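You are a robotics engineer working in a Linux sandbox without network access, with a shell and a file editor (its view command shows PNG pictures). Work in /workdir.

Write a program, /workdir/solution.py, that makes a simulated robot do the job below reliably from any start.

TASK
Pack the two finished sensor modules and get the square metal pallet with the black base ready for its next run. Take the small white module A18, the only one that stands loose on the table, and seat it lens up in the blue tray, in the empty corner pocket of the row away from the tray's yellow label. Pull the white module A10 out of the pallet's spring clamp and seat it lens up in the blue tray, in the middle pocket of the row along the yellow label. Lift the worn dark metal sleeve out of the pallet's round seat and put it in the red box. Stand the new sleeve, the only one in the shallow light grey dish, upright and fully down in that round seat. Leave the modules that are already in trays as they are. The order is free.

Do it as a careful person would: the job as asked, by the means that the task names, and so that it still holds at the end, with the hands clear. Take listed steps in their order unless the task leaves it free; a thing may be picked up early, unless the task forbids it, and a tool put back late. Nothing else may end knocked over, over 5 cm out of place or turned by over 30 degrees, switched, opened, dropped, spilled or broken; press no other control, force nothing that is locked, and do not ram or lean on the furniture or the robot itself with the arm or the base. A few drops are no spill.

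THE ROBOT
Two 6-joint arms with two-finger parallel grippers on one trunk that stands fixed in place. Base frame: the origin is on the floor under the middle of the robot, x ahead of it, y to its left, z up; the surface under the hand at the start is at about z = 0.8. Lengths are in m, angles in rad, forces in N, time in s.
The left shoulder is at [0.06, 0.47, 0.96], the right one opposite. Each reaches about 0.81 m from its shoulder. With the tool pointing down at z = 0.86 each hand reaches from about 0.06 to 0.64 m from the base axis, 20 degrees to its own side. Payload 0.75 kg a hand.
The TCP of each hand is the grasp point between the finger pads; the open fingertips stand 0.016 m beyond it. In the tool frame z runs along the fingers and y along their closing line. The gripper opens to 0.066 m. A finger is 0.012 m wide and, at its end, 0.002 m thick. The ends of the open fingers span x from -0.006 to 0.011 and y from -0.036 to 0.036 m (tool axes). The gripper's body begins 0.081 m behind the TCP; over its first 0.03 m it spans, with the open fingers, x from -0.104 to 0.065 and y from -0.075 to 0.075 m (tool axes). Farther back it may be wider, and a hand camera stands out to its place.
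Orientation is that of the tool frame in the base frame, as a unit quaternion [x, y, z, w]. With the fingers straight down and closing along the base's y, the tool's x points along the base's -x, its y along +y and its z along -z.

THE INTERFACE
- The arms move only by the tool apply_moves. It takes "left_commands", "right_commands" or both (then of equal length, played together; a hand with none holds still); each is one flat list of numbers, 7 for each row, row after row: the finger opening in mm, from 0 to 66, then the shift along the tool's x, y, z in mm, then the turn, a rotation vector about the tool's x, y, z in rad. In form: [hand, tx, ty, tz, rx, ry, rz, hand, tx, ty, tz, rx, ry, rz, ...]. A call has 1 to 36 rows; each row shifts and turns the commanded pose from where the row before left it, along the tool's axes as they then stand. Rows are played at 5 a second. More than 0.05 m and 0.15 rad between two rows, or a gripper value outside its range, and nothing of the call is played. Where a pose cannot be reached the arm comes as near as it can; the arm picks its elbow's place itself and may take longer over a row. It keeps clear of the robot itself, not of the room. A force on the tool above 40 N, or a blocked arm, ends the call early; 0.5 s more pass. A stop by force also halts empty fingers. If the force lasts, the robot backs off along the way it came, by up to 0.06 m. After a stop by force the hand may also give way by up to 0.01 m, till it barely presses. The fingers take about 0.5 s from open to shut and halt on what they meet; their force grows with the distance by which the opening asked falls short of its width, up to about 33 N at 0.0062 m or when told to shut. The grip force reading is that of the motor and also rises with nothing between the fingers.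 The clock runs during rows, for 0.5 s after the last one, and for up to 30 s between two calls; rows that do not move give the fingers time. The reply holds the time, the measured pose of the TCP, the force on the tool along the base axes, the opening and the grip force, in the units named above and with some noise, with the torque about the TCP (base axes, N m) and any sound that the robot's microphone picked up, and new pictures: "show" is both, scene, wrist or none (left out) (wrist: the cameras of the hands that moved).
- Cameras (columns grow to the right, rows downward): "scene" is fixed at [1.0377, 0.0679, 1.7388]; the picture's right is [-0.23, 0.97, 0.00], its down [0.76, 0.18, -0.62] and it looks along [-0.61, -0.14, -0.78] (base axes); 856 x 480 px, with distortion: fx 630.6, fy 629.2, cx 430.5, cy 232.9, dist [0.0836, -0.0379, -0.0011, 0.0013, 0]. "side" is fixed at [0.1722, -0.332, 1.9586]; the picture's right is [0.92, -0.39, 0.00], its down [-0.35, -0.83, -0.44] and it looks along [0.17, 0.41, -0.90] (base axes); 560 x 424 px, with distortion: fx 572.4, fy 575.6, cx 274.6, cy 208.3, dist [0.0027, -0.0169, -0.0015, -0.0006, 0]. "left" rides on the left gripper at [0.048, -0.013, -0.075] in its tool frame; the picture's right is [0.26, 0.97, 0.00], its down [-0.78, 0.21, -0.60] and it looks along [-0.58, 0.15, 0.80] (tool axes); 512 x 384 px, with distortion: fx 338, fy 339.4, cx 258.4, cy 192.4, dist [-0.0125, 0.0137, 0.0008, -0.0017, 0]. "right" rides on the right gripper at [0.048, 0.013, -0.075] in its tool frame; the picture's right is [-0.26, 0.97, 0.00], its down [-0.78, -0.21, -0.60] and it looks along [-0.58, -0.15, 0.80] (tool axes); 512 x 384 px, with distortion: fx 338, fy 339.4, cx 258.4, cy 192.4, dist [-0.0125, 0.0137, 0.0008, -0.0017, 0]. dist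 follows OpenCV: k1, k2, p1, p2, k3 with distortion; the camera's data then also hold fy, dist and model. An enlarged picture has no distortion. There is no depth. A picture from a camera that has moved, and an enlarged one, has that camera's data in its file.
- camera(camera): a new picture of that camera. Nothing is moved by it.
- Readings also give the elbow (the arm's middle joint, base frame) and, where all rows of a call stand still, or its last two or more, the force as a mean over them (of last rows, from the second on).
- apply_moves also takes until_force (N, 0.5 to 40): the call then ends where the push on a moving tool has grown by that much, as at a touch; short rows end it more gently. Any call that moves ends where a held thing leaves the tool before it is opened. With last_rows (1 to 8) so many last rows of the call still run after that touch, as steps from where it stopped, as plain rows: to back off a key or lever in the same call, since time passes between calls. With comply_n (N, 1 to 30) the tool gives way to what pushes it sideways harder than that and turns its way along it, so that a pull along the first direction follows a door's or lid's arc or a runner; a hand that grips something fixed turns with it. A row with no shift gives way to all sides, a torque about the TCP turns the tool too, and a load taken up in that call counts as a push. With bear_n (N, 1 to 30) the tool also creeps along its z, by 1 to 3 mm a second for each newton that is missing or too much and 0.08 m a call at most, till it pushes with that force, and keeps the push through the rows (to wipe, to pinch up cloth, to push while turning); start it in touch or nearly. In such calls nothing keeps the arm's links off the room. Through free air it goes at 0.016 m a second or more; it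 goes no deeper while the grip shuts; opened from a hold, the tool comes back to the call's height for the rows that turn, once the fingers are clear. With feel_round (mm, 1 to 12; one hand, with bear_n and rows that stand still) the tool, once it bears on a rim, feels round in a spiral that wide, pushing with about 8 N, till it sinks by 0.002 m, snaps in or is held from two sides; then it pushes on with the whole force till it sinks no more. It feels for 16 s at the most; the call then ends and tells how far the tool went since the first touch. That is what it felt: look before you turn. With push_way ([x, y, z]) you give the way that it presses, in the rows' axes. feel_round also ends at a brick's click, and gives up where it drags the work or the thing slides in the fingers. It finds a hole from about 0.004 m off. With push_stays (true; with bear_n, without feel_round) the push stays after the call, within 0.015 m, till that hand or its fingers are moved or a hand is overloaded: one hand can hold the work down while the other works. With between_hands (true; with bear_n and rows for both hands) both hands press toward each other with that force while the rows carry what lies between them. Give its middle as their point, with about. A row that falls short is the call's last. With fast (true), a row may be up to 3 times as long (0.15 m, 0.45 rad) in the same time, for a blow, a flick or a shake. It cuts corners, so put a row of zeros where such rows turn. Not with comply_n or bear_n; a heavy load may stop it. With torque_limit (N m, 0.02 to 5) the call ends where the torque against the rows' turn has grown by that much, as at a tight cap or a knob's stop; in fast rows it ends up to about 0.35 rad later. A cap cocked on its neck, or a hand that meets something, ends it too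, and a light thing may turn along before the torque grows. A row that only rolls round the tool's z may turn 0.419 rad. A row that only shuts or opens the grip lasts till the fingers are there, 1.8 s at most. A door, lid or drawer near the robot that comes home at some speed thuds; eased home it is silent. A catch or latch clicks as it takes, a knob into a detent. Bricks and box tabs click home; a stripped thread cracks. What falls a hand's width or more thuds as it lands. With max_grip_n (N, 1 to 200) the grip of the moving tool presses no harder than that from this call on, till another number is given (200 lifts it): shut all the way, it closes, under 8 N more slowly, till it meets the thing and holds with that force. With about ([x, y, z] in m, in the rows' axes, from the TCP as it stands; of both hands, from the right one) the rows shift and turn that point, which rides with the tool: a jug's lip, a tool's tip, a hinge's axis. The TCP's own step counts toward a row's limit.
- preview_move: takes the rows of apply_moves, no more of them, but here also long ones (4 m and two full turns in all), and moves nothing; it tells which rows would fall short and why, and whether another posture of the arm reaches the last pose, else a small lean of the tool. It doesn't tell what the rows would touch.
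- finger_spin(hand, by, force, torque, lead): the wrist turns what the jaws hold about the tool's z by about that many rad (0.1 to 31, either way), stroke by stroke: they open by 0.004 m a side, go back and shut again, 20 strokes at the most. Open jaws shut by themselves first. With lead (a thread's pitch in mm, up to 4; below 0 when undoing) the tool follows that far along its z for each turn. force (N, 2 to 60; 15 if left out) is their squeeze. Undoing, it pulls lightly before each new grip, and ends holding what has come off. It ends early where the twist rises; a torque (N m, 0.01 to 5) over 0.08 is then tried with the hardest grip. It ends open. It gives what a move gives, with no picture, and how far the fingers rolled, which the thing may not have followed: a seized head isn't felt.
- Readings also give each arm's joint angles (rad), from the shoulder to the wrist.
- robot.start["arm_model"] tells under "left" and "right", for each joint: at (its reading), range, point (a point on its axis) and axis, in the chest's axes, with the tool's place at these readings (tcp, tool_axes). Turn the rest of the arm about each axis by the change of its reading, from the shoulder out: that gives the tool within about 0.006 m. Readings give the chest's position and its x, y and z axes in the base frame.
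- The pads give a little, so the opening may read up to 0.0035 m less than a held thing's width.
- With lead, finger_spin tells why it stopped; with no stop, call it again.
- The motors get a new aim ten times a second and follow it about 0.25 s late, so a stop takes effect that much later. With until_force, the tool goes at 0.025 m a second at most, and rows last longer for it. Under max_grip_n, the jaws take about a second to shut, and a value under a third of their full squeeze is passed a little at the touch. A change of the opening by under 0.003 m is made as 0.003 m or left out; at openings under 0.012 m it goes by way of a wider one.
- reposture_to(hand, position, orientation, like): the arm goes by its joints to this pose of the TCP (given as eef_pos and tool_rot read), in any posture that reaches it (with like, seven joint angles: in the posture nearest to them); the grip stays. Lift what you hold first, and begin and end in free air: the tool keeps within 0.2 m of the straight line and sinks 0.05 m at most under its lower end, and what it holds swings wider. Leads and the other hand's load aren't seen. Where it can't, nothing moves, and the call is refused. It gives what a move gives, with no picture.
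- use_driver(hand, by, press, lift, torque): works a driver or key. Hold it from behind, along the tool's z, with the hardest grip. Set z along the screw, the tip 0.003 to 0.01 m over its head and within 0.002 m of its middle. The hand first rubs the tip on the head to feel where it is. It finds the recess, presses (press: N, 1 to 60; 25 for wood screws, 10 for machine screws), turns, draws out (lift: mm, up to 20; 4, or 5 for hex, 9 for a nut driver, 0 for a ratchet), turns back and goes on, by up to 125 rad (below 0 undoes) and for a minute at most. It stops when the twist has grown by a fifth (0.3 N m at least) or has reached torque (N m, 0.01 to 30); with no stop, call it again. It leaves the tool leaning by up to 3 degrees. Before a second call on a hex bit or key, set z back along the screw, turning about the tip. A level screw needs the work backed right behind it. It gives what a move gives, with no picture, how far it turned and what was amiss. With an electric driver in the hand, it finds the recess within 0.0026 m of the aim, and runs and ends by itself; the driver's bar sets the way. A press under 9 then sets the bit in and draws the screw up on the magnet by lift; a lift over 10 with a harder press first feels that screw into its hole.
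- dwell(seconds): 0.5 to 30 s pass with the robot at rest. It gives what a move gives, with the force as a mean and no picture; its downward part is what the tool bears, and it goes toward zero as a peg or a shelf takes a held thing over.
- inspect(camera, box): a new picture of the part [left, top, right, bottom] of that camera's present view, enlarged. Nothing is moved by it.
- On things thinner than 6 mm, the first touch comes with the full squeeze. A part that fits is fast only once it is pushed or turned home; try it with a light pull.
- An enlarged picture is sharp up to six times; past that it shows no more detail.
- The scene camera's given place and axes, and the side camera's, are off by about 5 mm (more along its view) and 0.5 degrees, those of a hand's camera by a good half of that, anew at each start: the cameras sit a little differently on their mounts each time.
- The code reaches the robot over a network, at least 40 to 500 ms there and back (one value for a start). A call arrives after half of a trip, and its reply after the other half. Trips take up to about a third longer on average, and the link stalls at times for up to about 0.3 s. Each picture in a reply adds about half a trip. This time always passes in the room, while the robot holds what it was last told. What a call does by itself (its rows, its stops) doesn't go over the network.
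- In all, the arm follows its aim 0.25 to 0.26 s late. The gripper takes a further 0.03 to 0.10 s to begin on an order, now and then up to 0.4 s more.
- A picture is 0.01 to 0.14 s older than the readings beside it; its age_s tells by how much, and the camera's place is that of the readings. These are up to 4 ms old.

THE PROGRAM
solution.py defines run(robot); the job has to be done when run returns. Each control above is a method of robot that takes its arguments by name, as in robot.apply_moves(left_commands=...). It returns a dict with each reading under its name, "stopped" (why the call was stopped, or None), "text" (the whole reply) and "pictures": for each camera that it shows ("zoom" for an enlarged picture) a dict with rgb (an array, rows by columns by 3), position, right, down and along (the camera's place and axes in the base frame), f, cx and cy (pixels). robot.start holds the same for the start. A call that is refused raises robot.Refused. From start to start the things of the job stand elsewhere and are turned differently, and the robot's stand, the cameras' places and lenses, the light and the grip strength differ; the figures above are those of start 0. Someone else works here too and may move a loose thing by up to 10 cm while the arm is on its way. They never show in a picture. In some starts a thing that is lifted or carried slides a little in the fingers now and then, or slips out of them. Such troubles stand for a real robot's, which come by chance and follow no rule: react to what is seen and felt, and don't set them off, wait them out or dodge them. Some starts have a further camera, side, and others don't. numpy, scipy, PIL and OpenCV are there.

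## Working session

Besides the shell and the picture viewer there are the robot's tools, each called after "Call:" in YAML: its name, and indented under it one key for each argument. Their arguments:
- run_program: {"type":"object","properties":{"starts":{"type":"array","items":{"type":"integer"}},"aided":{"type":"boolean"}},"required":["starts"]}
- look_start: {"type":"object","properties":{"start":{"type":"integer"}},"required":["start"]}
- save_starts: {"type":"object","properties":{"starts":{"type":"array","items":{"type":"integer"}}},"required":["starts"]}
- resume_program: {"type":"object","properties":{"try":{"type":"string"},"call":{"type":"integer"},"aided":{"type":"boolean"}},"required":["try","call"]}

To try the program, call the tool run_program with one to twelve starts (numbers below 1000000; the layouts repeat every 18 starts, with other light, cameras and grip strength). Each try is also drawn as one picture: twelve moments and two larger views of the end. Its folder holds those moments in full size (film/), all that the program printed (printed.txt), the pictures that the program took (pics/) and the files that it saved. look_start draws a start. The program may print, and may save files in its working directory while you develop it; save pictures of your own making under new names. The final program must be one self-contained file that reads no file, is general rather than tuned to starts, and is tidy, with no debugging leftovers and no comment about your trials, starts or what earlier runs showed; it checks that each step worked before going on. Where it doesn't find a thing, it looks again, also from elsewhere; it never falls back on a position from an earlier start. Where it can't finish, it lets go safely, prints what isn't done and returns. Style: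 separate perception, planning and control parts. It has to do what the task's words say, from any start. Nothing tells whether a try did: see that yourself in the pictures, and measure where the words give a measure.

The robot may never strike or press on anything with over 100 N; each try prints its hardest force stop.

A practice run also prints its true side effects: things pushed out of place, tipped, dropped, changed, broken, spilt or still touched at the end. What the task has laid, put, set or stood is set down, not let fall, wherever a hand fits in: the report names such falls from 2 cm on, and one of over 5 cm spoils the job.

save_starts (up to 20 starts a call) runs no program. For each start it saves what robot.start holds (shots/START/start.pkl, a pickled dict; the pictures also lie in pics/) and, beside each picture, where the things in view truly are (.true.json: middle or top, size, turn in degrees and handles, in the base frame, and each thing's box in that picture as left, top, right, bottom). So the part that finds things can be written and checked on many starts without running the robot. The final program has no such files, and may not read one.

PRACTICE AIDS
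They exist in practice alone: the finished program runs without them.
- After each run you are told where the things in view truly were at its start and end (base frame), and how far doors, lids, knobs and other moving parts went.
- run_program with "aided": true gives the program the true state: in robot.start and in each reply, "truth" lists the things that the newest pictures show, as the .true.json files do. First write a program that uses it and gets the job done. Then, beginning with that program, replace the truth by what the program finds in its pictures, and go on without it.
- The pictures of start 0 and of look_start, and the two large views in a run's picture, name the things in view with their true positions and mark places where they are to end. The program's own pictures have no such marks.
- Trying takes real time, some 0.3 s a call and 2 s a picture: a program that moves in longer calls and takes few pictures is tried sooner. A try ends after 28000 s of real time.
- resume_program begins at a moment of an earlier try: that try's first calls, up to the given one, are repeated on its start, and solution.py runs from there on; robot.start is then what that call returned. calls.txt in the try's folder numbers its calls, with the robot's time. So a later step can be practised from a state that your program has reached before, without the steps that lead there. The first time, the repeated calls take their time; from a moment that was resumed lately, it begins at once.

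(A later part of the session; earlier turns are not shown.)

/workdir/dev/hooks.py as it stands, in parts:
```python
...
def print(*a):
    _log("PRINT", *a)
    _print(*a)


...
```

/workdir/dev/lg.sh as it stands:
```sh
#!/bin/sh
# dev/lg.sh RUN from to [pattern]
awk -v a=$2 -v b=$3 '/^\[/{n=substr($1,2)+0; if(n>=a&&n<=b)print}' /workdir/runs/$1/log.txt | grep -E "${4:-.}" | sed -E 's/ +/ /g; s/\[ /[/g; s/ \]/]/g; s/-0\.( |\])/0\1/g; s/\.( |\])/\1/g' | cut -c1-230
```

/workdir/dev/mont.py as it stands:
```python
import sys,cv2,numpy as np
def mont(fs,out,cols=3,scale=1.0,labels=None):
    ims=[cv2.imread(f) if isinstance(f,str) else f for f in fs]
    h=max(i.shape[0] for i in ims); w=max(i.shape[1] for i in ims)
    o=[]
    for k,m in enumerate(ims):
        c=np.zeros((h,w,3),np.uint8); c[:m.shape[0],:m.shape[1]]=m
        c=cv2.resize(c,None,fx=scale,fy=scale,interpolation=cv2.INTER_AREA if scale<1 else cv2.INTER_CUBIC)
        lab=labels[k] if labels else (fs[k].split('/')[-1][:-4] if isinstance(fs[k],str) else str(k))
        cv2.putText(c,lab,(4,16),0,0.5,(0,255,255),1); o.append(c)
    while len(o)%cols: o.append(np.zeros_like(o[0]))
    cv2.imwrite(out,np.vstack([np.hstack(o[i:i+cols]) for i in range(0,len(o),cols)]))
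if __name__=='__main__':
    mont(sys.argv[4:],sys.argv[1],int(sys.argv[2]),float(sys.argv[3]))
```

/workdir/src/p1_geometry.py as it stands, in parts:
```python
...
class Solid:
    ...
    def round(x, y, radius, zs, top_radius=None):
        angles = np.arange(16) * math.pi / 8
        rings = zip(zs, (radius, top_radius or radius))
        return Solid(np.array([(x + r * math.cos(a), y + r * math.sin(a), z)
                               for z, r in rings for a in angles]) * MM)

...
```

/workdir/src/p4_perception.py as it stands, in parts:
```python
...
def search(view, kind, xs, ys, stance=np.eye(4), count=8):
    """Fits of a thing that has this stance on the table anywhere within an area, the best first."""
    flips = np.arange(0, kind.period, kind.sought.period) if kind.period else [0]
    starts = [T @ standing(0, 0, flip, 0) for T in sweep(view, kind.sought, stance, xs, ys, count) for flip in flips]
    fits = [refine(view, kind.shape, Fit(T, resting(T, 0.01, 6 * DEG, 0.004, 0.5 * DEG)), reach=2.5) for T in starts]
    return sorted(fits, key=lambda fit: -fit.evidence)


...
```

```bash
cd /workdir && grep -nE "PLAN|PRINT|HOLD|TRUTH|PUT|SLID" runs/021_start80/log.txt | cut -c1-150 | head -40; echo; grep -nE "PLAN|PRINT|HOLD|TRUTH|PUT|SLID" runs/021_start81/log.txt | cut -c1-150 | head -40
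```

```text
40:[14] PLAN worn left w 15 tilt 0 r 0.0 to box [413.7 362.7 803.4] yaw 20
63:[20] HOLD worn n 42 mid [ 1.9  0.3 15.6] axis [ -0.   -0.1 -57.3]
67:[21] PLAN worn left w 13 tilt -0 r 0.0 to box [414.  361.9 803.3] yaw 35
92:[27] PUT worn [-2.3  1.7 -0.1 -0.3  0.2  0.1] true [-4  0 -2] tilt 0 play [ -0.  -12.1  -4.1  -0.2  -1.7  -0.3   2.   16.4   7.6   1.7   3.1   1.9 
93:[27] PLAN A10 left w 34 tilt 20 r 0.0 to tray [286.5 -64.9 804.9] yaw 90
121:[34] HOLD A10 n 113 mid [ 3.3  0.2 13.5] axis [ 19.5   0.1 -53.9]
125:[35] PLAN A10 left w 33 tilt 20 r 0.0 to tray [286.5 -65.4 804.9] yaw 90
133:[38]   held A10 still 0.52 slid 0.56 [ 0.1 -0.7 -2.6 -0.4 -0.1 -0.3] SLID true [-1  2 24] tilt 1
159:[44] PUT A10 [ 0.8 -0.3 -0.   0.  -0.1 -1.7] true [ 0  0 14] tilt 0 play [ -0.1 -19.4  -6.9  -0.   -1.6   0.5   2.   17.6   4.1   1.6   3.5   1.7 
160:[44] PLAN A18 left w 34 tilt -40 r 0.0 to None [425. -65. 800.] yaw -150
185:[51] HOLD A18 n 172 mid [ 1.9  0.  15.5] axis [-36.8  -0.  -43.9]
189:[52] PLAN A18 left w 33 tilt -40 r 0.0 to None [425. -65. 800.] yaw -150
274:[71] PRINT A18 does not go down into its place
277:[72] PLAN A18 left w 33 tilt -40 r 0.0 to None [425. -95. 800.] yaw -120
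431:[108] PRINT A18 does not go down into its place
434:[109] PLAN A18 left w 33 tilt -40 r 0.0 to None [455. -65. 800.] yaw -120
566:[150] PRINT A18 does not go down into its place
572:[155] PLAN A18 left w 33 tilt -40 r 0.0 to None [455. -95. 800.] yaw -150
600:[163] PUT A18 [ 1.   1.2  0.  -0.  -0.1  2.1] true [115  25   9] tilt 0 play [  0.6 -21.9  -8.3  -0.2  -1.2  -0.4   1.9  19.2   5.7   2.3   3.2   
601:[163] PLAN A18 right w 34 tilt 0 r 0.0 to tray [ 341.  -121.3  805.2] yaw 90
652:[179] HOLD A18 n 204 mid [ 2.9  0.  10.6] axis [  0.1   0.  -57.3]
656:[180] PLAN A18 right w 33 tilt 0 r 0.0 to tray [ 341.1 -122.3  805. ] yaw 90
691:[189] PUT A18 [ 0.2 -0.1  0.1 -0.3  0.1  0.2] true [ 1  0 14] tilt 0 play [  0.3 -12.4  -4.5   0.7  -3.1  -0.2   2.2  17.3   3.5   1.4   1.1   2. 
692:[189] PLAN new left w 15 tilt 0 r 0.0 to pallet [327.  143.6 846.8] yaw -0
725:[198] HOLD new n 77 mid [ 3.1  0.1 14.5] axis [ -0.1   0.  -57.3]
729:[199] PLAN new left w 14 tilt -0 r 0.0 to pallet [327.3 143.6 846.9] yaw 15
754:[205] PUT new [-0.5 -0.6 -0.  -0.4 -0.1 -0. ] true [-1 -1 11] tilt 0 play [  0.6 -17.5  -9.6  -0.1   0.2  -0.8   1.8  17.    7.2   2.    0.7   1.8

45:[17] PLAN worn left w 15 tilt 0 r 0.0 to box [404.7 350.1 803. ] yaw -35
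69:[23] HOLD worn n 45 mid [ 2.6  0.1 15.3] axis [ -0.1   0.1 -57.3]
73:[24] PLAN worn left w 14 tilt -0 r 0.0 to box [407.3 348.7 803. ] yaw -35
102:[31] PUT worn [-1.3 -2.7 -0.1  0.1 -0.7  0. ] true [-3 -1 -2] tilt 0 play [  0.1 -10.8  -4.   -0.3  -2.7   0.    2.4  17.9   5.2   1.5   2.7   1.7
103:[31] PLAN A10 left w 34 tilt 25 r 0.0 to tray [330.6 -72.  805.1] yaw -90
127:[37] HOLD A10 n 120 mid [ 3.1 -0.  14.5] axis [ 24.1   0.2 -52. ]
131:[38] PLAN A10 left w 33 tilt 25 r 0.0 to tray [331.1 -73.1 805. ] yaw -90
156:[44] PUT A10 [-0.7 -0.1 -0.  -0.1  0.4  0.1] true [ 0  0 14] tilt 0 play [ -0.3 -17.8  -2.6  -0.7  -4.1   0.    2.6  19.4   5.5   1.7   2.4   1.3 
157:[44] PLAN A18 left w 22 tilt -15 r 0.0 to pallet [403.6  98.5 847.4] yaw -120
164:[47] TRUTH A18 moved [491  49 814] [467  -1 814] tilt 0 yaw -81.0
169:[47] PRINT A18 is not where it was
181:[53] PLAN A18 right w 22 tilt 20 r 0.0 to tray [ 384.5 -126.3  805.2] yaw 90
187:[55] PRINT the right arm did not get there (stopped in row 28 (right hand): the force on the tool passed its limit at 40 N (the readings are from 
188:[55] PLAN A18 right w 34 tilt 20 r 0.0 to tray [ 384.5 -126.3  805.2] yaw 90
222:[63] HOLD A18 n 126 mid [ 3.2 -0.2 12.3] axis [ 19.7   0.  -53.8]
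227:[64] PLAN A18 right w 33 tilt 20 r 0.0 to tray [ 384.5 -127.1  805.2] yaw -91
265:[72] TRUTH A18 was held [ 391 -124  820] [ 392 -128  819] tilt 0 yaw -90.0
266:[72] TRUTH pk18 was held [ 391 -124  805] [ 391 -129  805] tilt None yaw -90.0
267:[72] TRUTH A10 was held [337 -70 819] [337 -76 819] tilt 0 yaw -90.0
268:[72] TRUTH pk10 was held [337 -70 805] [338 -75 805] tilt None yaw -90.0
277:[73] PUT A18 [ 0.3  0.3  0.1  0.1 -0.  -0.4] true [ 0  1 14] tilt 0 play [ -0.1  -1.7  -4.4   0.5  -1.3  -0.    1.2  18.    4.3   2.3   1.    0.6 
278:[73] PLAN new left w 15 tilt -5 r 0.0 to pallet [371.3 139.2 847.1] yaw -1
317:[82] HOLD new n 84 mid [ 2.9  0.  15.7] axis [ -5.1  -0.  -57.1]
322:[83] PLAN new left w 14 tilt -5 r 0.0 to pallet [371.4 139.2 847.1] yaw -1
437:[105] PUT new [-0.6 -0.4  0.  -0.   0.3  0.1] true [-1 -1 11] tilt 0 play [  0.8 -21.5  -2.2  -1.1  -3.5  -1.2   2.7  19.4   4.8   0.6   1.2   1.7
```

```bash
cd /workdir && dev/lg.sh 021_start79 33 53 | cut -c1-190 | head -48; cat dev/pic.py | head -30
```

```text
[33] move l t=117 rows 11 open 46.7 F [2.7 -3.2 2]
[33] bend 0.95 dq [11 51 50 6 -94 4] miss [0.2 -1.7 1.6 -1.9 -1.4 -1.5] mm [0.2 0.2 -0.4]
[33] obs le pallet sc 0.63 n 440 sh 0.59 sd 1.4 chi 0 inn [0.3 -0.4 0.3 0 0 0] 
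[33] obs le A10 sc 0.48 n 216 sh 1.00 sd 0.6 chi 0 inn [0.1 0 0.2 -0.1 0 -0.1] 
[33] STEER 1 miss [0 0.7 -0.9]
[34] move l t=120 rows 10 open 46.7 F [-7.8 5.5 -1.5]
[34] bend 1.00 dq [4 32 50 -2 -83 -2] miss [1.3 -3.7 6.5 -0.7 -3.8 -3.8] mm [0.2 -0.9 0]
[34] obs le pallet sc 0.62 n 388 sh 0.53 sd 1.3 chi 0 inn [0.3 -0.1 -0.1 0 0 0] 
[34] obs le A10 sc 0.51 n 247 sh 1.00 sd 0.6 chi 2 inn [0.1 -0.1 0.2 -0.2 -0.1 -0.1] 
[34] STEER 1 miss [-0.1 -0.7 -0.2]
[35] move l t=122 rows 8 open 46.7 F [-5.9 5.4 -1]
[35] bend 1.02 dq [5 20 25 -5 -45 1] miss [-0.7 -1.7 -0.9 2.4 -2.9 -4.1] mm [-0.8 0.6 -1.2]
[35] obs le pallet sc 0.58 n 343 sh 0.48 sd 1.1 chi 0 inn [0.2 -0.1 0 0 0 0] 
[35] obs le A10 sc 0.49 n 246 sh 1.00 sd 0.6 chi 1 inn [0 0 0 -0.2 0 -0.1] 
[36] move l t=125 rows 7 open 46.7 F [-2.8 1.2 -1.7]
[36] bend 1.01 dq [0 0 -5 0 1 -1] miss [0.6 0.9 0.2 -0.2 -2.9 -1.2] mm [-0.5 0.1 0.5]
[36] obs le pallet sc 0.58 n 346 sh 0.47 sd 0.8 chi 0 inn [-0.2 -0.1 0.1 0 0 0] 
[36] obs le A10 sc 0.49 n 246 sh 1.00 sd 0.5 chi 1 inn [0 -0.2 0 -0.2 -0.1 0] 
[36] STEER 2 miss [-0.2 0.1 0.4]
[37] move l t=127 rows 2 open 32.7 F [1 -2.4 -0.4]
[37] obs le A10 sc 0.49 n 239 sh 0.97 sd 1.3 chi 1 inn [0.1 -0.1 0 -0.2 -0.1 0] 
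[37] HOLD A10 n 205 mid [2.2 -0.1 12.1] axis [-5.4 0.2 -57]
[38] TEXT ['stopped in row 5 (left hand): the held thing left the tool; the commanded pose is now the measured one']
[38] move l t=130 rows 12 open 0.0 F [-0.7 0 0]
[38] PRINT the left arm did not get there (stopped in row 5 (left hand): the held thing left the tool; the commanded pose is now the measured one)
[39] move l t=131 rows 2 open 9.9 F [-2.2 2.6 -1.6]
[40] move l t=138 rows 31 open 9.9 F [6.3 -4.2 6.3]
[40] bend 1.68 dq [295 -1071 730 -63 374 1204] miss [-1.1 23 -2.1 3.3 5.2 0.3] mm [-2.5 0.7 4.4]
[41] obs sc pallet sc 0.56 n 700 sh 1.00 sd 1.2 chi 7 inn [-0.4 0.9 -0.4 -0.6 -0.5 0] 
[41] obs sc box sc 0.55 n 94 sh 1.00 sd 1.1 chi 3 inn [0.2 -1.6 0.2 0.2 0 0.2] 
[41] obs sc dish sc 0.71 n 54 sh 1.00 sd 1.0 chi 3 inn [1.1 0 -0.2 0 0.3 0.2] 
[41] obs sc post sc 0.57 n 335 sh 1.00 sd 1.0 chi 3 inn [-1.1 -0.1 0.6 0 0 -0.6] 
[41] obs sc tray sc 0.48 n 215 sh 0.81 sd 1.0 chi 2 inn [0.1 0.7 -0.2 0.2 0 0.1] 
[43] search scene r20 [('0.19', 450, 128), ('0.04', 417, 82), ('0.03', 417, 109)]
[44] search scene r20 [('0.04', 407, 202), ('-0.03', 412, 212), ('-0.05', 415, 219)]
[45] search scene r20 [('0.00', 544, 96), ('0.00', 544, 117), ('0.00', 544, 100)]
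[46] search scene r20 [('-0.00', 561, 214), ('-0.02', 558, 209), ('-0.04', 558, 218)]
[47] search scene r20 [('0.00', 544, 178), ('-0.02', 563, 162), ('-0.06', 569, 182)]
[48] search scene r20 [('-0.01', 599, 57), ('-0.02', 616, 71), ('-0.04', 599, 66)]
[49] search scene r20 [('0.00', 544, 43), ('0.00', 544, 48), ('-0.04', 576, 49)]
[50] search scene r20 [('-0.02', 695, 173), ('-0.03', 675, 194), ('-0.04', 677, 192)]
[51] obs si pallet sc 0.54 n 700 sh 1.00 sd 1.4 chi 1 inn [-0.4 -0.3 -0.3 0.1 0 0] 
[51] obs si tray sc 0.50 n 220 sh 1.00 sd 1.5 chi 1 inn [0.4 -0.4 0.6 0 0.1 0] 
[51] obs si box sc 0.77 n 134 sh 1.00 sd 1.2 chi 2 inn [-0.2 0.8 -0.5 0 0 0.1] 
[51] obs si dish sc 0.64 n 54 sh 1.00 sd 1.3 chi 1 inn [-0.4 -0.1 0.2 0 -0.1 0.1] 
[51] obs si post sc 0.67 n 77 sh 0.52 sd 1.6 chi 0 inn [0 -0.1 0.1 -0.1 0.1 0] 
[53] search side r20 [('0.37', 444, 78), ('0.07', 418, 159), ('0.07', 418, 138)]
[53] obs si A10 sc 0.64 n 49 sh 0.24 sd 10.0 chi 0 inn [0 -0.1 0 0 0 1.4] 
# python3 dev/pic.py RUN cols scale calls...  -> v/a.png (raw pictures of those calls)
import sys,pickle,cv2
sys.path.insert(0,'/workdir/dev')
from mont import mont
R=pickle.load(open(f'/workdir/runs/{sys.argv[1]}/rec.pkl','rb')); ims=[];names=[]
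for n in sys.argv[4:]:
    for k,c in R[int(n)][2]['pictures'].items(): ims.append(cv2.imdecode(c['rgb'],1)[...,::-1].copy()); names.append(f'{n} {k}')
mont(ims,'/workdir/v/a.png',int(sys.argv[2]),float(sys.argv[3]),names)
```

```bash
cd /workdir && dev/lg.sh 021_start80 52 66 | cut -c1-170
```

```text
[52] move l t=172 rows 12 open 32.6 F [-11.6 10 -4]
[52] bend 0.63 dq [0 -53 -16 17 68 -21] miss [-0.6 -2.1 4.4 -2.1 -2.8 -1.7] mm [0.6 0.2 0]
[52] held A18 still 0.54 slid 0.54 [0 0.3 -0.1 0.2 0 0] true [230 108 44] tilt 0
[52] PLAN A18 left w 33 tilt -40 r 0.0 to None [425 -65 800] yaw -150
[53] move l t=177 rows 14 open 32.6 F [9 -12 -3.2]
[53] bend 1.07 dq [-224 -239 444 36 -209 -75] miss [1.9 -2.5 4.7 -19.4 5.3 19] mm [1.5 -1.1 0.7]
[53] obs le post sc 0.68 n 153 sh 0.45 sd 6.1 chi 5 inn [2.1 -1.9 -0.5 0.4 -0.6 0.2] 
[53] held A18 still 0.54 slid 0.54 [0 0.3 -0.1 0.3 0 0] true [85 53 50] tilt 0
[53] obs le post sc 0.68 n 154 sh 0.45 sd 1.4 chi 1 inn [0.6 -0.4 -0.2 0 -0.2 0.2] 
[54] move l t=181 rows 10 open 32.6 F [-3.3 6.5 0.7]
[54] bend 1.07 dq [1 56 2 -23 -52 31] miss [-0.8 -0.1 -4.2 -2.5 -1 3.4] mm [-0.3 1.5 -1.9]
[54] held A18 still 0.59 slid 0.59 [0 0.1 0 0.1 -0.1 0] true [86 54 18] tilt 0
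[54] obs le post sc 0.68 n 130 sh 0.38 sd 1.6 chi 1 inn [-0.1 -0.8 0.5 -0.3 -0.2 -0.6] 
[55] move l t=183 rows 7 open 32.6 F [1.6 -2.5 0]
[55] bend 1.07 dq [-1 0 -3 -4 -4 6] miss [-0.3 -0.3 6 7.2 -1.2 -10.6] mm [0.6 -1.5 2.1]
[55] held A18 still 0.56 slid 0.56 [0 0.1 0 0.1 -0.1 0] true [87 51 22] tilt 1
[56] move l t=186 rows 7 open 32.6 F [-0.7 1.9 -1.1]
[56] bend 1.07 dq [0 0 6 7 -1 -11] miss [-0.1 -0.2 2.6 -12.7 3.1 13.4] mm [1.6 -0.3 1.2]
[56] held A18 still 0.58 slid 0.58 [0 0.1 0 0.2 -0.1 0] true [88 52 21] tilt 1
[56] obs le post sc 0.65 n 131 sh 0.38 sd 1.5 chi 0 inn [0.4 -0.3 0.2 -0.1 -0.1 -0.3] 
[56] STEER 3 miss [1.4 -0.3 1.2]
[57] move l t=189 rows 8 open 32.6 F [6.2 -8 1.2]
[57] bend 1.07 dq [0 18 4 -20 -17 22] miss [0.2 0.9 1.1 -6.4 0.4 7.4] mm [0.5 -0.2 1]
[57] held A18 still 0.61 slid 0.60 [0 0 0 0 -0.1 0.1] true [87 52 11] tilt 1
[57] obs le post sc 0.69 n 125 sh 0.36 sd 1.3 chi 1 inn [0.1 -0.3 -0.4 -0.1 -0.1 -0.4] 
[57] STEER 1 miss [0.6 -0.1 1.5]
[58] move l t=192 rows 8 open 32.6 F [-6.1 6.7 1]
[58] bend 1.07 dq [0 8 1 -9 -7 11] miss [0.3 2.9 0.3 -12.2 0.4 16.2] mm [0.8 0 1.9]
[58] held A18 still 0.61 slid 0.62 [0 0.2 -0.1 0.1 -0.1 0.1] true [87 52 9] tilt 1
[58] obs le post sc 0.68 n 127 sh 0.37 sd 1.3 chi 0 inn [0.2 -0.3 -0.1 -0.1 -0.2 -0.3] 
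[59] move l t=195 rows 8 open 32.6 F [1 -2.6 2.9]
[59] bend 1.07 dq [0 7 0 -14 -5 19] miss [0.5 6 2.3 2.9 -1.7 -2] mm [0.3 -1.4 4.6]
[59] held A18 still 0.62 slid 0.62 [0 0.1 0 0 -0.1 0.1] true [87 50 9] tilt 1
[59] obs le post sc 0.68 n 121 sh 0.35 sd 1.3 chi 0 inn [0.1 -0.3 -0.1 -0.2 -0.1 -0.3] 
[60] move l t=198 rows 7 open 32.6 F [5.6 -8 -4.3]
[60] bend 1.07 dq [0 -20 0 14 26 -13] miss [0.4 -1.2 -0.2 -0.2 6.8 0.7] mm [0.5 -0.7 0]
[60] held A18 still 0.58 slid 0.59 [0.1 0 0.1 0.2 -0.2 0] true [87 51 19] tilt 1
[60] obs le post sc 0.71 n 127 sh 0.37 sd 1.3 chi 0 inn [0.1 -0.2 -0.4 -0.1 -0.1 -0.5] 
[60] STEER 1 miss [0.5 -0.8 0.4]
[61] move l t=201 rows 7 open 32.6 F [4.2 -4.7 0.3]
[61] bend 1.07 dq [0 15 5 -8 -15 10] miss [0 -0.1 0.2 -1 0.2 0.7] mm [0.1 0 0]
[61] held A18 still 0.62 slid 0.62 [0 0.1 0 0.1 -0.1 0.1] true [86 52 9] tilt 1
[61] obs le post sc 0.69 n 124 sh 0.36 sd 1.3 chi 0 inn [0.3 -0.3 0.3 -0.1 -0.1 0] 
[61] STEER 1 miss [0 0.2 -0.2]
[62] move l t=203 rows 7 open 32.6 F [-8.9 9.2 1.3]
[62] bend 1.07 dq [0 6 0 -3 -6 3] miss [-0.2 3.2 1.7 3.7 -2.4 -1.7] mm [0.2 -0.6 2.5]
[62] held A18 still 0.62 slid 0.62 [0 0.2 -0.1 0.1 -0.1 0.1] true [86 51 9] tilt 1
[62] obs le post sc 0.68 n 122 sh 0.36 sd 1.3 chi 0 inn [0.1 -0.1 -0.2 0 -0.1 -0.1] 
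[63] move l t=206 rows 8 open 32.6 F [-6.9 9.5 2.2]
[63] bend 1.07 dq [0 7 2 2 -7 0] miss [0 5.2 4.2 -5.9 -2.6 14.1] mm [1.2 -1.1 4.6]
[63] held A18 still 0.62 slid 0.62 [0 0.2 -0.1 0.1 -0.1 0.1] true [87 50 9] tilt 1
[63] obs le post sc 0.68 n 124 sh 0.36 sd 1.3 chi 0 inn [0.1 0.1 -0.1 -0.1 -0.1 -0.1] 
[64] move l t=209 rows 7 open 32.6 F [2.1 -1.4 -4.3]
[64] bend 1.07 dq [0 -20 -1 6 28 2] miss [0 2.9 0.6 -8.4 -1.9 11] mm [0.6 0.2 1.8]
[64] held A18 still 0.58 slid 0.58 [0 0.1 0 0.2 -0.1 0] true [87 51 20] tilt 1
[64] obs le post sc 0.70 n 128 sh 0.37 sd 1.4 chi 0 inn [0.1 -0.1 0 0 -0.1 -0.2] 
[64] STEER 1 miss [0.6 0.2 1.8]
[65] move l t=212 rows 8 open 32.6 F [1.2 -2.8 0]
[65] bend 1.08 dq [0 17 9 -16 -25 19] miss [-0.6 0.5 -0.9 -6.3 1.4 8.4] mm [0.7 0.5 0.1]
[65] held A18 still 0.62 slid 0.62 [0 0.1 0 0.1 -0.1 0.1] true [87 52 9] tilt 1
[65] obs le post sc 0.69 n 128 sh 0.37 sd 1.3 chi 0 inn [-0.1 -0.3 0 0 0 0] 
[65] STEER 1 miss [0.8 0.6 0.1]
[66] move l t=215 rows 8 open 32.6 F [-9.2 9.5 0.6]
[66] bend 1.08 dq [-1 6 -1 -8 -4 11] miss [0.5 4.2 2.3 2.5 -4.3 -5.1] mm [-0.1 -0.9 3.1]
[66] held A18 still 0.62 slid 0.62 [0 0.1 0 0 -0.2 0.1] true [86 51 9] tilt 1
[66] obs le post sc 0.69 n 120 sh 0.35 sd 1.3 chi 0 inn [0 -0.3 -0.2 -0.1 -0.1 0] 
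```

```bash
cd /workdir && python3 - <<'E'
import pickle
R=pickle.load(open('runs/021_start79/rec.pkl','rb'))
for n in (36,37,38,39,40,41):
    t=R[n][2].get('truth') or []
    print(n,[ (x['centre'],x['yaw'],x.get('tilt')) for x in t if x['name']=='sensor module'][:3], R[n][2].get('left_gripper_force'), R[n][2].get('left_opening'), R[n][2].get('left_eef_pos'))
print(R[38][2]['text'])
print([round(x,1) for x in R[38][1]['left_commands']])
E
python3 dev/pic.py 021_start79 3 0.9 37 38 43 53; ls runs/021_start79/ runs/021_start79/film | head -40
```

```text
36 [([0.602, 0.033, 0.814], -109.0, 0), ([0.455, 0.126, 0.872], -90.0, 0), ([0.522, -0.016, 0.819], -90.0, 0)] 0.1 0.0467 [0.4575, 0.1296, 0.8814]
37 [([0.602, 0.033, 0.814], -109.0, 0), ([0.455, 0.126, 0.872], -90.0, 0), ([0.522, -0.016, 0.819], -90.0, 0)] 32.6 0.0327 [0.4576, 0.1295, 0.8815]
38 [([0.602, 0.033, 0.814], -109.0, 0), ([0.455, 0.131, 0.876], -90.0, 17), ([0.522, -0.016, 0.819], -90.0, 0)] 25.3 0.0 [0.4576, 0.1287, 0.9115]
39 [([0.602, 0.033, 0.814], -109.0, 0), ([0.455, 0.131, 0.876], -90.0, 17), ([0.522, -0.016, 0.819], -90.0, 0)] 0.1 0.0099 [0.458, 0.1291, 0.9116]
40 [([0.602, 0.033, 0.814], -109.0, 0), ([0.455, 0.131, 0.876], -90.0, 17)] 0.3 0.0099 [0.2569, 0.3777, 1.1044]
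41 [([0.602, 0.033, 0.814], -109.0, 0), ([0.455, 0.131, 0.876], -90.0, 17)] None None None
time: 129.9
left_eef_pos: [0.4576, 0.1287, 0.9115]
left_tool_rot: [-0.013, 0.999, 0.011, 0.031]
left_wrist_force: [-0.7, 0.0, 0.0]
left_torque: [0.19, 0.07, 0.0]
left_opening: 0.0
left_gripper_force: 25.3
left_joint angles: [0.731, 0.621, 0.0, 1.145, -0.059, 1.344, 0.768]
left_elbow: [0.2259, 0.3211, 1.1691]
right_eef_pos: [0.2561, -0.3792, 1.1022]
right_tool_rot: [-0.42, 0.907, 0.005, 0.011]
right_wrist_force: [-0.2, 0.0, -0.2]
right_torque: [-0.01, -0.03, 0.01]
right_opening: 0.0661
right_gripper_force: 0.0
right_joint angles: [0.424, -0.475, 0.0, 1.887, 0.009, 1.71, -0.442]
right_elbow: [-0.0169, -0.5049, 1.254]
left joints allow a turn about the tool's z of: [3.84, -2.269]
chest position: [0.0, 0.0, 0.9599]
chest axes: [[1.0, 0.0, 0.0], [0.0, 1.0, 0.0], [0.0, 0.0, 1.0]]
stopped in row 5 (left hand): the held thing left the tool; the commanded pose is now the measured one
[0.0, -2.8, -0.9, -20.7, 0.0, -0.0, 0.0, 0.0, -0.3, -0.1, -8.4, 0.0, 0.0, -0.0, 0.0, -0.5, 0.2, -7.2, -0.0, -0.0, -0.0, 0.0, -0.4, 0.1, -5.6, -0.0, -0.0, -0.0, 0.0, -0.3, 0.1, -3.5, -0.0, -0.0, -0.0, 0.0, -0.1, 0.0, -1.2, -0.0, -0.0, -0.0, 0.0, 0.0, 0.0, 0.0, 0.0, 0.0, 0.0, 0.0, 0.0, 0.0, 0.0, 0.0, 0.0, 0.0, 0.0, 0.0, 0.0, 0.0, 0.0, 0.0, 0.0, 0.0, 0.0, 0.0, 0.0, 0.0, 0.0, 0.0, 0.0, 0.0, 0.0, 0.0, 0.0, 0.0, 0.0, 0.0, 1.3, 0.8, 8.1, -0.0, 0.0, 0.0]
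runs/021_start79/:
calls.txt
film
film.png
log.txt
obs.pkl
pics
plan015.pkl
plan024.pkl
plan030.pkl
plan053.pkl
plan065.pkl
plan107.pkl
plan147.pkl
plan178.pkl
plan190.pkl
plan203.pkl
plan257.pkl
plan283.pkl
plan299.pkl
plan332.pkl
plan376.pkl
plan410.pkl
plan445.pkl
plan456.pkl
plan464.pkl
plan475.pkl
plan491.pkl
printed.txt
rec.pkl
solution.py

runs/021_start79/film:
00_0s.png
01_56s.png
02_98s.png
03_158s.png
04_265s.png
05_412s.png
06_537s.png
```

View /workdir/v/a.png

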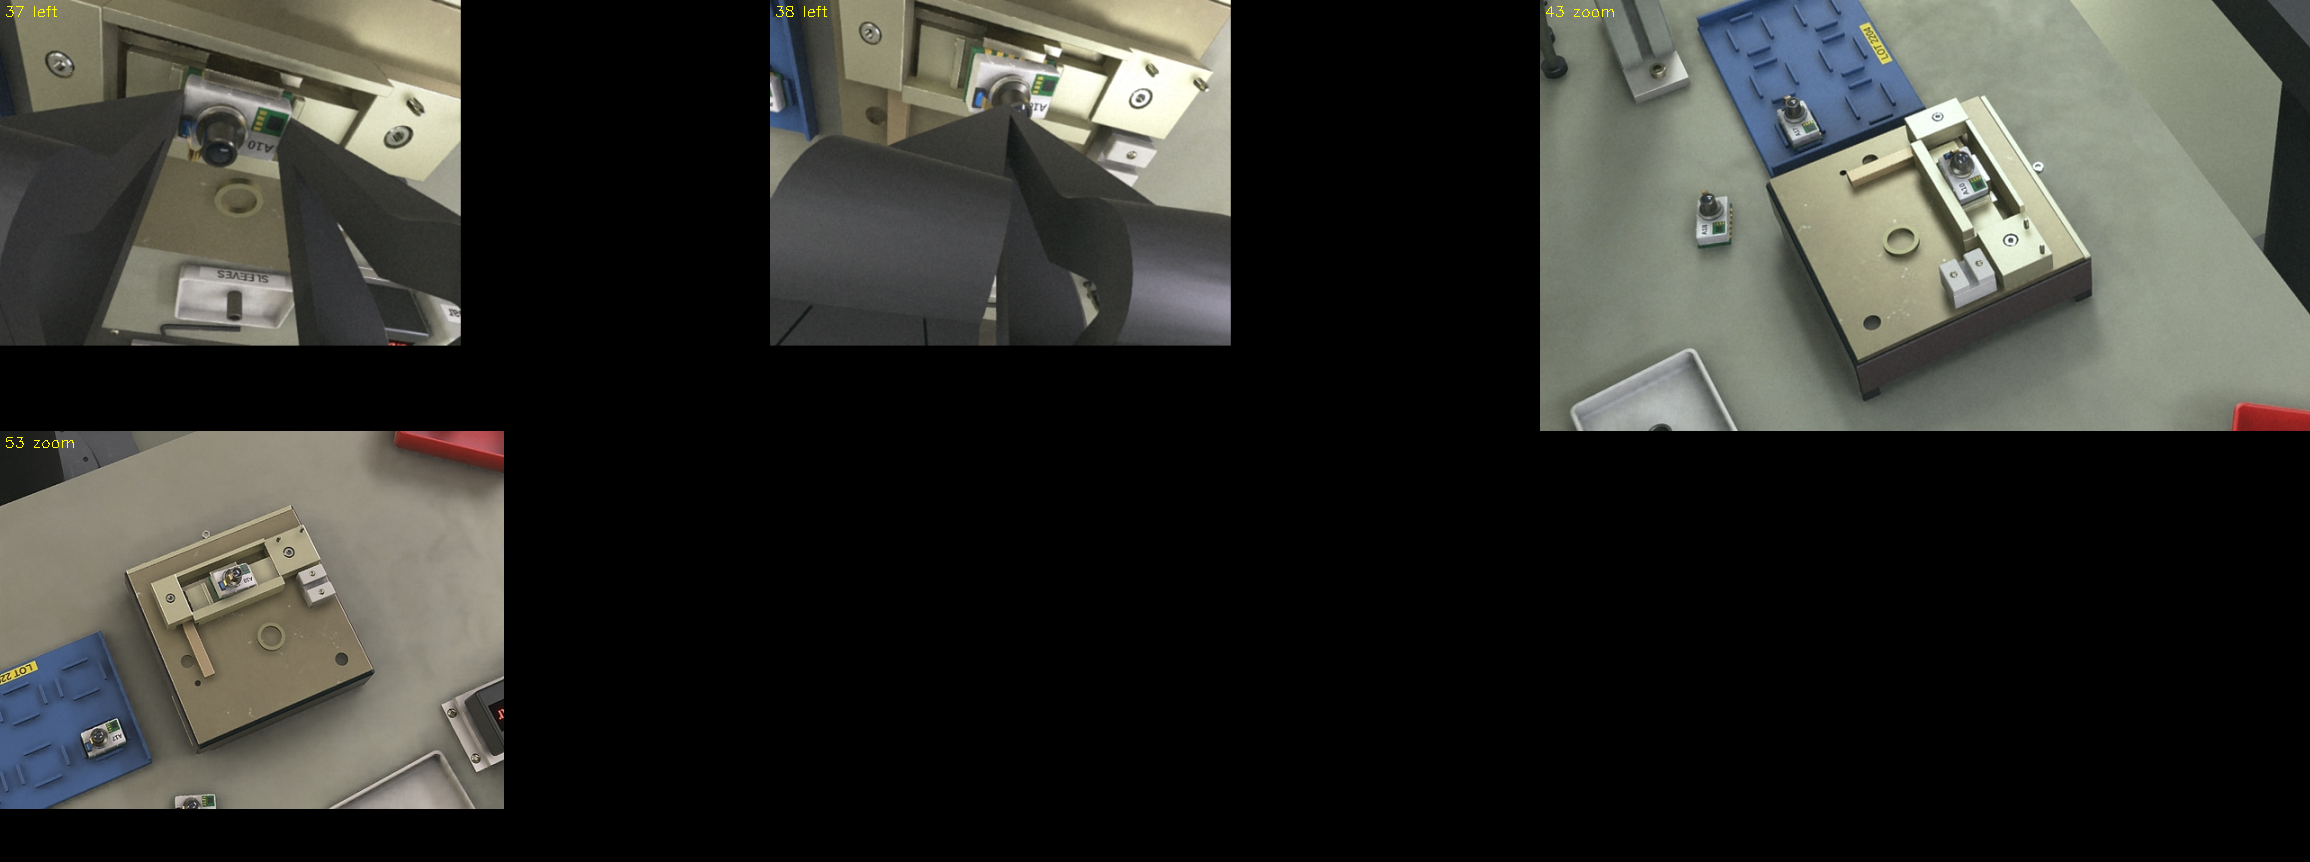

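```bash
cd /workdir && dev/lg.sh 021_start81 53 58 | cut -c1-200; python3 - <<'E'
import pickle,numpy as np
R=pickle.load(open('/workdir/runs/021_start81/rec.pkl','rb'))
np.set_printoptions(precision=3,suppress=True,linewidth=200)
for n in (53,54,55,56):
    r=R[n][2]
    print(n,R[n][0],{k:r.get(k) for k in ('right_eef_pos','right_joint angles','right_wrist_force','right_torque','left_eef_pos')})
print(R[55][2]['text'][-400:])
rows=np.array(R[55][1]['right_commands']).reshape(-1,7); print(rows)
E
```

```text
[53] search scene r20 [('0.55', 461, -5), ('0.26', 462, -12), ('-0.03', 483, 7)]
[53] obs sc A18 sc 0.55 n 233 sh 1.00 sd 10.4 chi 0 inn [0.1 0.5 0 0 0 0] 
[53] PLAN A18 right w 22 tilt 20 r 0.0 to tray [384.5 -126.3 805.2] yaw 90
[54] move r t=202 rows 2 open 35.0 F [-0.4 -1.3 -0.6]
[54] doubt right A18 6.8
[54] doubt right A18 6.8
[55] TEXT ['stops so far: 1, the hardest at 40 N', 'stopped in row 28 (right hand): the force on the tool passed its limit at 40 N (the readings are from after the stop); the commanded pose is now the
[55] move r t=208 rows 36 open 35.0 F [4.7 5 7.3]
[55] PRINT the right arm did not get there (stopped in row 28 (right hand): the force on the tool passed its limit at 40 N (the readings are from after the stop); the commanded pose is now the measure
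[55] PLAN A18 right w 34 tilt 20 r 0.0 to tray [384.5 -126.3 805.2] yaw 90
[56] TEXT ['stops so far: 1, the hardest at 40 N']
[56] move r t=211 rows 2 open 47.0 F [4 4.8 5.3]
[56] doubt right A18 10.4
[57] TEXT ['stops so far: 1, the hardest at 40 N']
[57] move r t=217 rows 23 open 47.0 F [-2.8 -4.8 -0.7]
[57] bend 1.20 dq [359 139 50 -279 -342 1229] miss [1.1 -6.6 3.9 16.1 -1.8 -17.2] mm [3.2 -1.2 -1.9]
[57] obs ri tray sc 0.38 n 582 sh 0.84 sd 9.6 chi 2 inn [-1.2 -0.9 2.2 0.9 0.3 -0.5] 
[57] doubt right A18 2.4
[58] TEXT ['stops so far: 1, the hardest at 40 N']
[58] move r t=227 rows 36 open 47.0 F [-8.1 -13.6 -1.1]
53 inspect {'right_eef_pos': None, 'right_joint angles': None, 'right_wrist_force': None, 'right_torque': None, 'left_eef_pos': None}
54 apply_moves {'right_eef_pos': [0.2571, -0.38, 1.1014], 'right_joint angles': [0.417, -0.471, 0.0, 1.885, 0.014, 1.712, -0.456], 'right_wrist_force': [-0.4, -1.3, -0.6], 'right_torque': [-0.03, 0.09, 0.05], 'left_eef_pos': [0.2581, 0.3774, 1.101]}
55 apply_moves {'right_eef_pos': [0.406, -0.1594, 1.0311], 'right_joint angles': [0.66, 0.257, 0.0, 1.344, 0.171, 1.391, 1.342], 'right_wrist_force': [4.7, 5.0, 7.3], 'right_torque': [0.35, -0.7, -0.09], 'left_eef_pos': [0.2581, 0.3775, 1.1009]}
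56 apply_moves {'right_eef_pos': [0.4059, -0.1592, 1.0311], 'right_joint angles': [0.66, 0.257, 0.0, 1.346, 0.171, 1.388, 1.342], 'right_wrist_force': [4.0, 4.8, 5.3], 'right_torque': [-0.19, -0.07, 0.07], 'left_eef_pos': [0.258, 0.3775, 1.1009]}
879, 1.235]
right joints allow a turn about the tool's z of: [1.571, -4.363]
chest position: [-0.0, -0.0002, 0.9599]
chest axes: [[1.0, 0.0001, 0.0003], [-0.0001, 1.0, 0.0001], [-0.0003, -0.0001, 1.0]]
stops so far: 1, the hardest at 40 N
stopped in row 28 (right hand): the force on the tool passed its limit at 40 N (the readings are from after the stop); the commanded pose is now the measured one
[[ 35.     -8.696  -1.721   0.298  -0.006  -0.006   0.027]
 [ 35.     -3.887   0.028   0.766  -0.002  -0.004   0.033]
 [ 35.     -5.275   0.264   1.099  -0.003  -0.005   0.044]
 [ 35.     -7.061   0.766   1.584  -0.004  -0.007   0.06 ]
 [ 35.     -8.914   1.675   2.203  -0.006  -0.008   0.077]
 [ 35.    -10.443   3.049   2.916  -0.008  -0.009   0.092]
 [ 35.    -11.27    4.784   3.65   -0.01   -0.009   0.104]
 [ 35.    -11.151   6.579   4.298  -0.012  -0.008   0.111]
 [ 35.    -10.079   8.019   4.74   -0.013  -0.006   0.112]
 [ 35.     -8.308   8.736   4.875  -0.013  -0.004   0.106]
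 [ 35.     -6.253   8.572   4.657  -0.012  -0.002   0.094]
 [ 35.     -4.322   7.633   4.121  -0.01   -0.001   0.079]
 [ 35.     -2.78    6.228   3.38   -0.008   0.      0.062]
 [ 35.     -1.707   4.746   2.602  -0.006   0.      0.046]
 [ 35.     -1.056   3.543   1.964  -0.004   0.      0.034]
 [ 35.     -0.731   2.878   1.613  -0.003   0.001   0.027]
 [ 35.     -2.728   4.763   1.608  -0.003   0.      0.02 ]
 [ 35.     -2.941   5.448   1.939  -0.003   0.001   0.022]
 [ 35.     -3.389   6.736   2.542  -0.003   0.001   0.027]
 [ 35.     -3.925   8.547   3.454  -0.004   0.001   0.034]
 [ 35.     -4.362  10.747   4.706  -0.005   0.002   0.043]
 [ 35.     -4.496  13.145   6.311  -0.006   0.002   0.052]
 [ 35.     -4.142  15.491   8.252  -0.007   0.003   0.061]
 [ 35.     -3.192  17.49   10.454  -0.008   0.004   0.069]
 [ 35.     -1.659  18.838  12.78   -0.008   0.006   0.077]
 [ 35.      0.298  19.288  15.029  -0.008   0.007   0.082]
 [ 35.      2.396  18.717  16.966  -0.007   0.008   0.085]
 [ 35.      4.302  17.177  18.358  -0.006   0.009   0.085]
 [ 35.      5.724  14.894  19.027  -0.005   0.009   0.082]
 [ 35.      6.493  12.206  18.881  -0.004   0.009   0.078]
 [ 35.      6.599   9.474  17.94   -0.003   0.008   0.071]
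 [ 35.      6.162   6.992  16.329  -0.002   0.007   0.062]
 [ 35.      5.376   4.936  14.256  -0.001   0.006   0.053]
 [ 35.      4.444   3.364  11.978  -0.001   0.005   0.044]
 [ 35.      3.537   2.245   9.762  -0.      0.004   0.035]
 [ 35.      2.774   1.5     7.858  -0.      0.003   0.028]]
```

```bash
cd /workdir && grep SURVEY runs/021_start81/log.txt; grep SURVEY runs/*_start{9,27,45,63}/log.txt | tail -4 | cut -c1-260; grep -E "post" runs/021_start81/log.txt | head -12 | cut -c1-140; ls runs/021_start81/film; cat dev/pl5.py | head -30
```

```text
[17] SURVEY {'pallet': (347, 127, 0), 'tray': (355, -71, 0), 'box': (405, 350, 85), 'dish': (541, 180, 94), 'new': (541, 180, 0), 'A18': (483, 46, -72), (1, 1): (382, -18, -90), 'A10': (316, 122, -90), 'worn': (367, 139, 0), 'post': (736, -22, 90)} {(-1, -1): False, (-1, 0): False, (-1, 1): False, (1, -1): False, (1, 0): False, (1, 1): True}
runs/013_start9/log.txt:[21] SURVEY {'pallet': (354, 136, -1), 'tray': (361, -64, -1), 'box': (415, 357, 84), 'post': (493, -149, -1), (1, 1): (389, -10, -91), 'A18': (492, 54, -73), 'dish': (550, 189, 93), 'new': (551, 189, 0), 'A10': (324, 132, -91), 'worn':
runs/015_start27/log.txt:[16] SURVEY {'pallet': (348, 134, 0), 'tray': (357, -65, -1), 'box': (406, 357, 84), 'dish': (545, 189, 94), 'post': (490, -150, -1), (1, 1): (384, -12, -91), 'new': (545, 189, -1), 'A18': (486, 53, -73), 'A10': (318, 130, -90), 'worn'
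runs/016_start45/log.txt:[15] SURVEY {'pallet': (350, 135, 0), 'tray': (360, -64, -1), 'box': (408, 358, 85), 'dish': (547, 191, 94), 'post': (493, -149, -1), 'new': (548, 191, 0), 'A18': (489, 55, -73), (1, 1): (388, -10, -91), 'A10': (320, 131, -90), 'worn':
runs/017_start63/log.txt:[15] SURVEY {'pallet': (356, 133, -1), 'tray': (363, -67, -1), 'box': (412, 354, 84), 'dish': (550, 185, 93), 'post': (495, -152, -1), 'new': (551, 185, 0), 'A18': (492, 51, -73), (1, 1): (390, -13, -91), 'A10': (326, 130, -91), 'worn'
[15]   obs si post sc 0.48 n 177 sh 0.97 sd 15.5 chi 2 inn [-1.8  1.1 -1.8 -0.1 -0.  -0.6] 
[16]   obs le post sc -0.40 n 187 sh 0.44 sd 1.6 chi 3 inn [0. 0. 0. 0. 0. 0.] UNSEEN
[17]   obs ri post sc -0.16 n 178 sh 0.52 sd 8.3 chi 36 inn [ 0.4 -0.4 -0.3 -0.1 -0.  -0. ] UNSEEN
[17] SURVEY {'pallet': (347, 127, 0), 'tray': (355, -71, 0), 'box': (405, 350, 85), 'dish': (541, 180, 94), 'new': (541, 180, 0), 'A18': (48
00_0s.png
01_18s.png
02_50s.png
03_75s.png
04_103s.png
05_126s.png
06_164s.png
07_194s.png
08_257s.png
09_303s.png
10_377s.png
11_407s.png
from pl1 import *
GO={'worn':Place("box", pose(.003*EZ), leeway=12 * MM),'A10':Place("tray", POCKETS[-1, 0], 4 * MM, 1.5 * MM),'A18':Place("tray", POCKETS[1,-1], 4 * MM, 1.5 * MM),'new':Place("pallet", SEAT, 4.2 * MM, 1.3 * MM)}
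def plan(w,P,name):
    goal=GO[name]; o=name+':'; tot=0
    for k in range(3):
        try: g,pl=P.carriage(name,goal)
        except Trouble as e: return o+' FAIL',99
        r=Room(w,g.side,g.width+.013,w.hulls(name),name,1,.013)
        c=[min(20,float(P._awkwardness(g.side,X@g.pose))+P._tightness(r,X,g)) for X in (w[name],pl.pose(w))]
        o+=' %s%.0f%s%+.0f(%.0f,%.0f)'%(g.side[0],g.width*1000,'~%.0f'%g.roughness*int(g.roughness>.1),math.degrees(math.asin(g.pose[2,0])),*c); tot+=sum(c)+g.roughness+6*(k>0)
        w.belief.values[name]=pl.pose(w)
        if goal.holds(w,name): break
    return o,tot
if __name__=='__main__':
  for i in range(int(sys.argv[1]),18,2):
    w,v=truth_world(i); P=Planner(w); t0=time.time(); a=plan(w,P,'worn')[0]; keep=dict(w.belief.values); res=[]
    for order in (('A10','A18'),):
        w.belief.values.update(keep); r=[plan(w,P,n) for n in order]; res.append((' '.join(x[0] for x in r),sum(x[1] for x in r)))
    print('%2d'%i,a,plan(w,P,'new')[0],'|',res[0][0],'=%.0f'%res[0][1],'%.0fs'%(time.time()-t0),flush=True)
```

```bash
cd /workdir && dev/lg.sh 021_start81 1 17 "search|try|post" | cut -c1-150; grep -h SURVEY runs/01[3-9]_*/log.txt runs/02*/log.txt | python3 -c "
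import sys,re
for l in sys.stdin:
    t=re.search(r\"'tray': \((-?\d+), (-?\d+)\",l); p=re.search(r\"'post': \((-?\d+), (-?\d+), (-?\d+)\",l)
    print((int(p[1])-int(t[1]),int(p[2])-int(t[2]),int(p[3])) if p and t else None,end=' ')
"; python3 dev/pic.py 021_start81 3 0.8 3 7 8 14 15 17
```

```text
[4] search scene r113 [('0.49', 349, 124), ('0.18', 208, -225), ('0.18', 243, -403)]
[5] try sc [348.8 124.5] sc 0.60 n 700 sh 1.00
[5] search scene r104 [('0.48', 350, -70), ('0.36', 351, -70), ('0.00', 782, 496)]
[6] try sc [350.1 -70.3] sc 0.58 n 670 sh 1.00
[6] search scene r68 [('0.76', 395, 353), ('0.30', 203, -48), ('0.30', 219, -60)]
[7] try sc [395.1 352.9] sc 0.38 n 268 sh 1.00
[7] search scene r68 [('0.58', 541, 174), ('0.14', 415, -238), ('0.08', 460, -216)]
[8] try sc [541.3 173.7] sc 0.69 n 264 sh 1.00
[8] search scene r135 [('0.14', 460, -139), ('0.01', 463, -144), ('-0.01', 556, 176)]
[9] try sc [460.1 -138.9] sc 0.17 n 178 sh 0.55
[10] search scene r7 [('0.75', 544, 176), ('0.21', 511, 218), ('0.19', 551, 167)]
[11] search scene r20 [('0.61', 484, 41), ('0.24', 486, 34), ('0.11', 481, 51)]
[13] search side r135 [('0.45', 741, -21), ('0.43', 739, -23), ('0.29', 711, -54)]
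[14] try si [741.1 -21.4] sc 0.30 n 163 sh 0.62
[15] try si [738.8 -23.1] sc 0.46 n 181 sh 0.97
[15] obs si post sc 0.48 n 177 sh 0.97 sd 15.5 chi 2 inn [-1.8 1.1 -1.8 -0.1 0 -0.6] 
[16] obs le post sc -0.40 n 187 sh 0.44 sd 1.6 chi 3 inn [0 0 0 0 0 0] UNSEEN
[17] obs ri post sc -0.16 n 178 sh 0.52 sd 8.3 chi 36 inn [0.4 -0.4 -0.3 -0.1 0 0] UNSEEN
[17] SURVEY {'pallet': (347, 127, 0), 'tray': (355, -71, 0), 'box': (405, 350, 85), 'dish': (541, 180, 94), 'new': (541, 180, 0), 'A18': (483, 46, -72
(81, -85, -1) (137, -85, 0) (222, -87, -1) (105, -84, 0) (129, -87, 0) (148, -84, -1) (192, -83, 0) (101, -84, 0) (227, -83, -1) (132, -85, -1) (81, -85, -1) (221, -87, -1) (126, -85, 0) (210, -87, -1) (204, -86, -1) (196, -86, -1) (210, -87, -1) (99, -85, -1) (223, -81, -1) (101, -85, -1) (226, -85, -1) (101, -84, 0) (133, -85, -1) (80, -85, -1) (136, -87, 0) (209, -84, 0) (106, -84, 0) (192, -85, 0) (126, -84, 0) (210, -86, -1) (210, -86, -1) (101, -83, 0) (101, -84, 0) (224, -15, 1) (137, -86, 0) (192, -85, 0) (101, -85, 0) (133, -85, -1) (82, -83, -1) (136, -84, 0) (209, -84, 0) (223, -87, -1) (104, -84, 0) (130, -85, 0) (147, -85, -1) (191, -85, 0) (226, -85, 0) (101, -84, 0) (126, -84, 0) (211, -86, -1) (204, -83, 0) (194, -85, -1) (210, -86, 0) (100, -84, 0) (223, -87, -1) (101, -84, -1) (225, -86, -1) (132, -85, -1) (80, -85, -1) (137, -84, 0) (209, -81, 1) (222, -86, -1) (82, -84, -1) (104, -83, -1) (129, -85, 0) (147, -84, 0) (193, -85, 0) (126, -84, -1) (210, -86, -1) (203, -83, 0) (195, -87, -1) (212, -82, 0) (100, -84, 0) (225, -85, 0) (101, -84, 0) (224, -83, -1) (381, 49, 90) (83, -84, -1) (137, -85, 0) (209, -83, 0) 
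```

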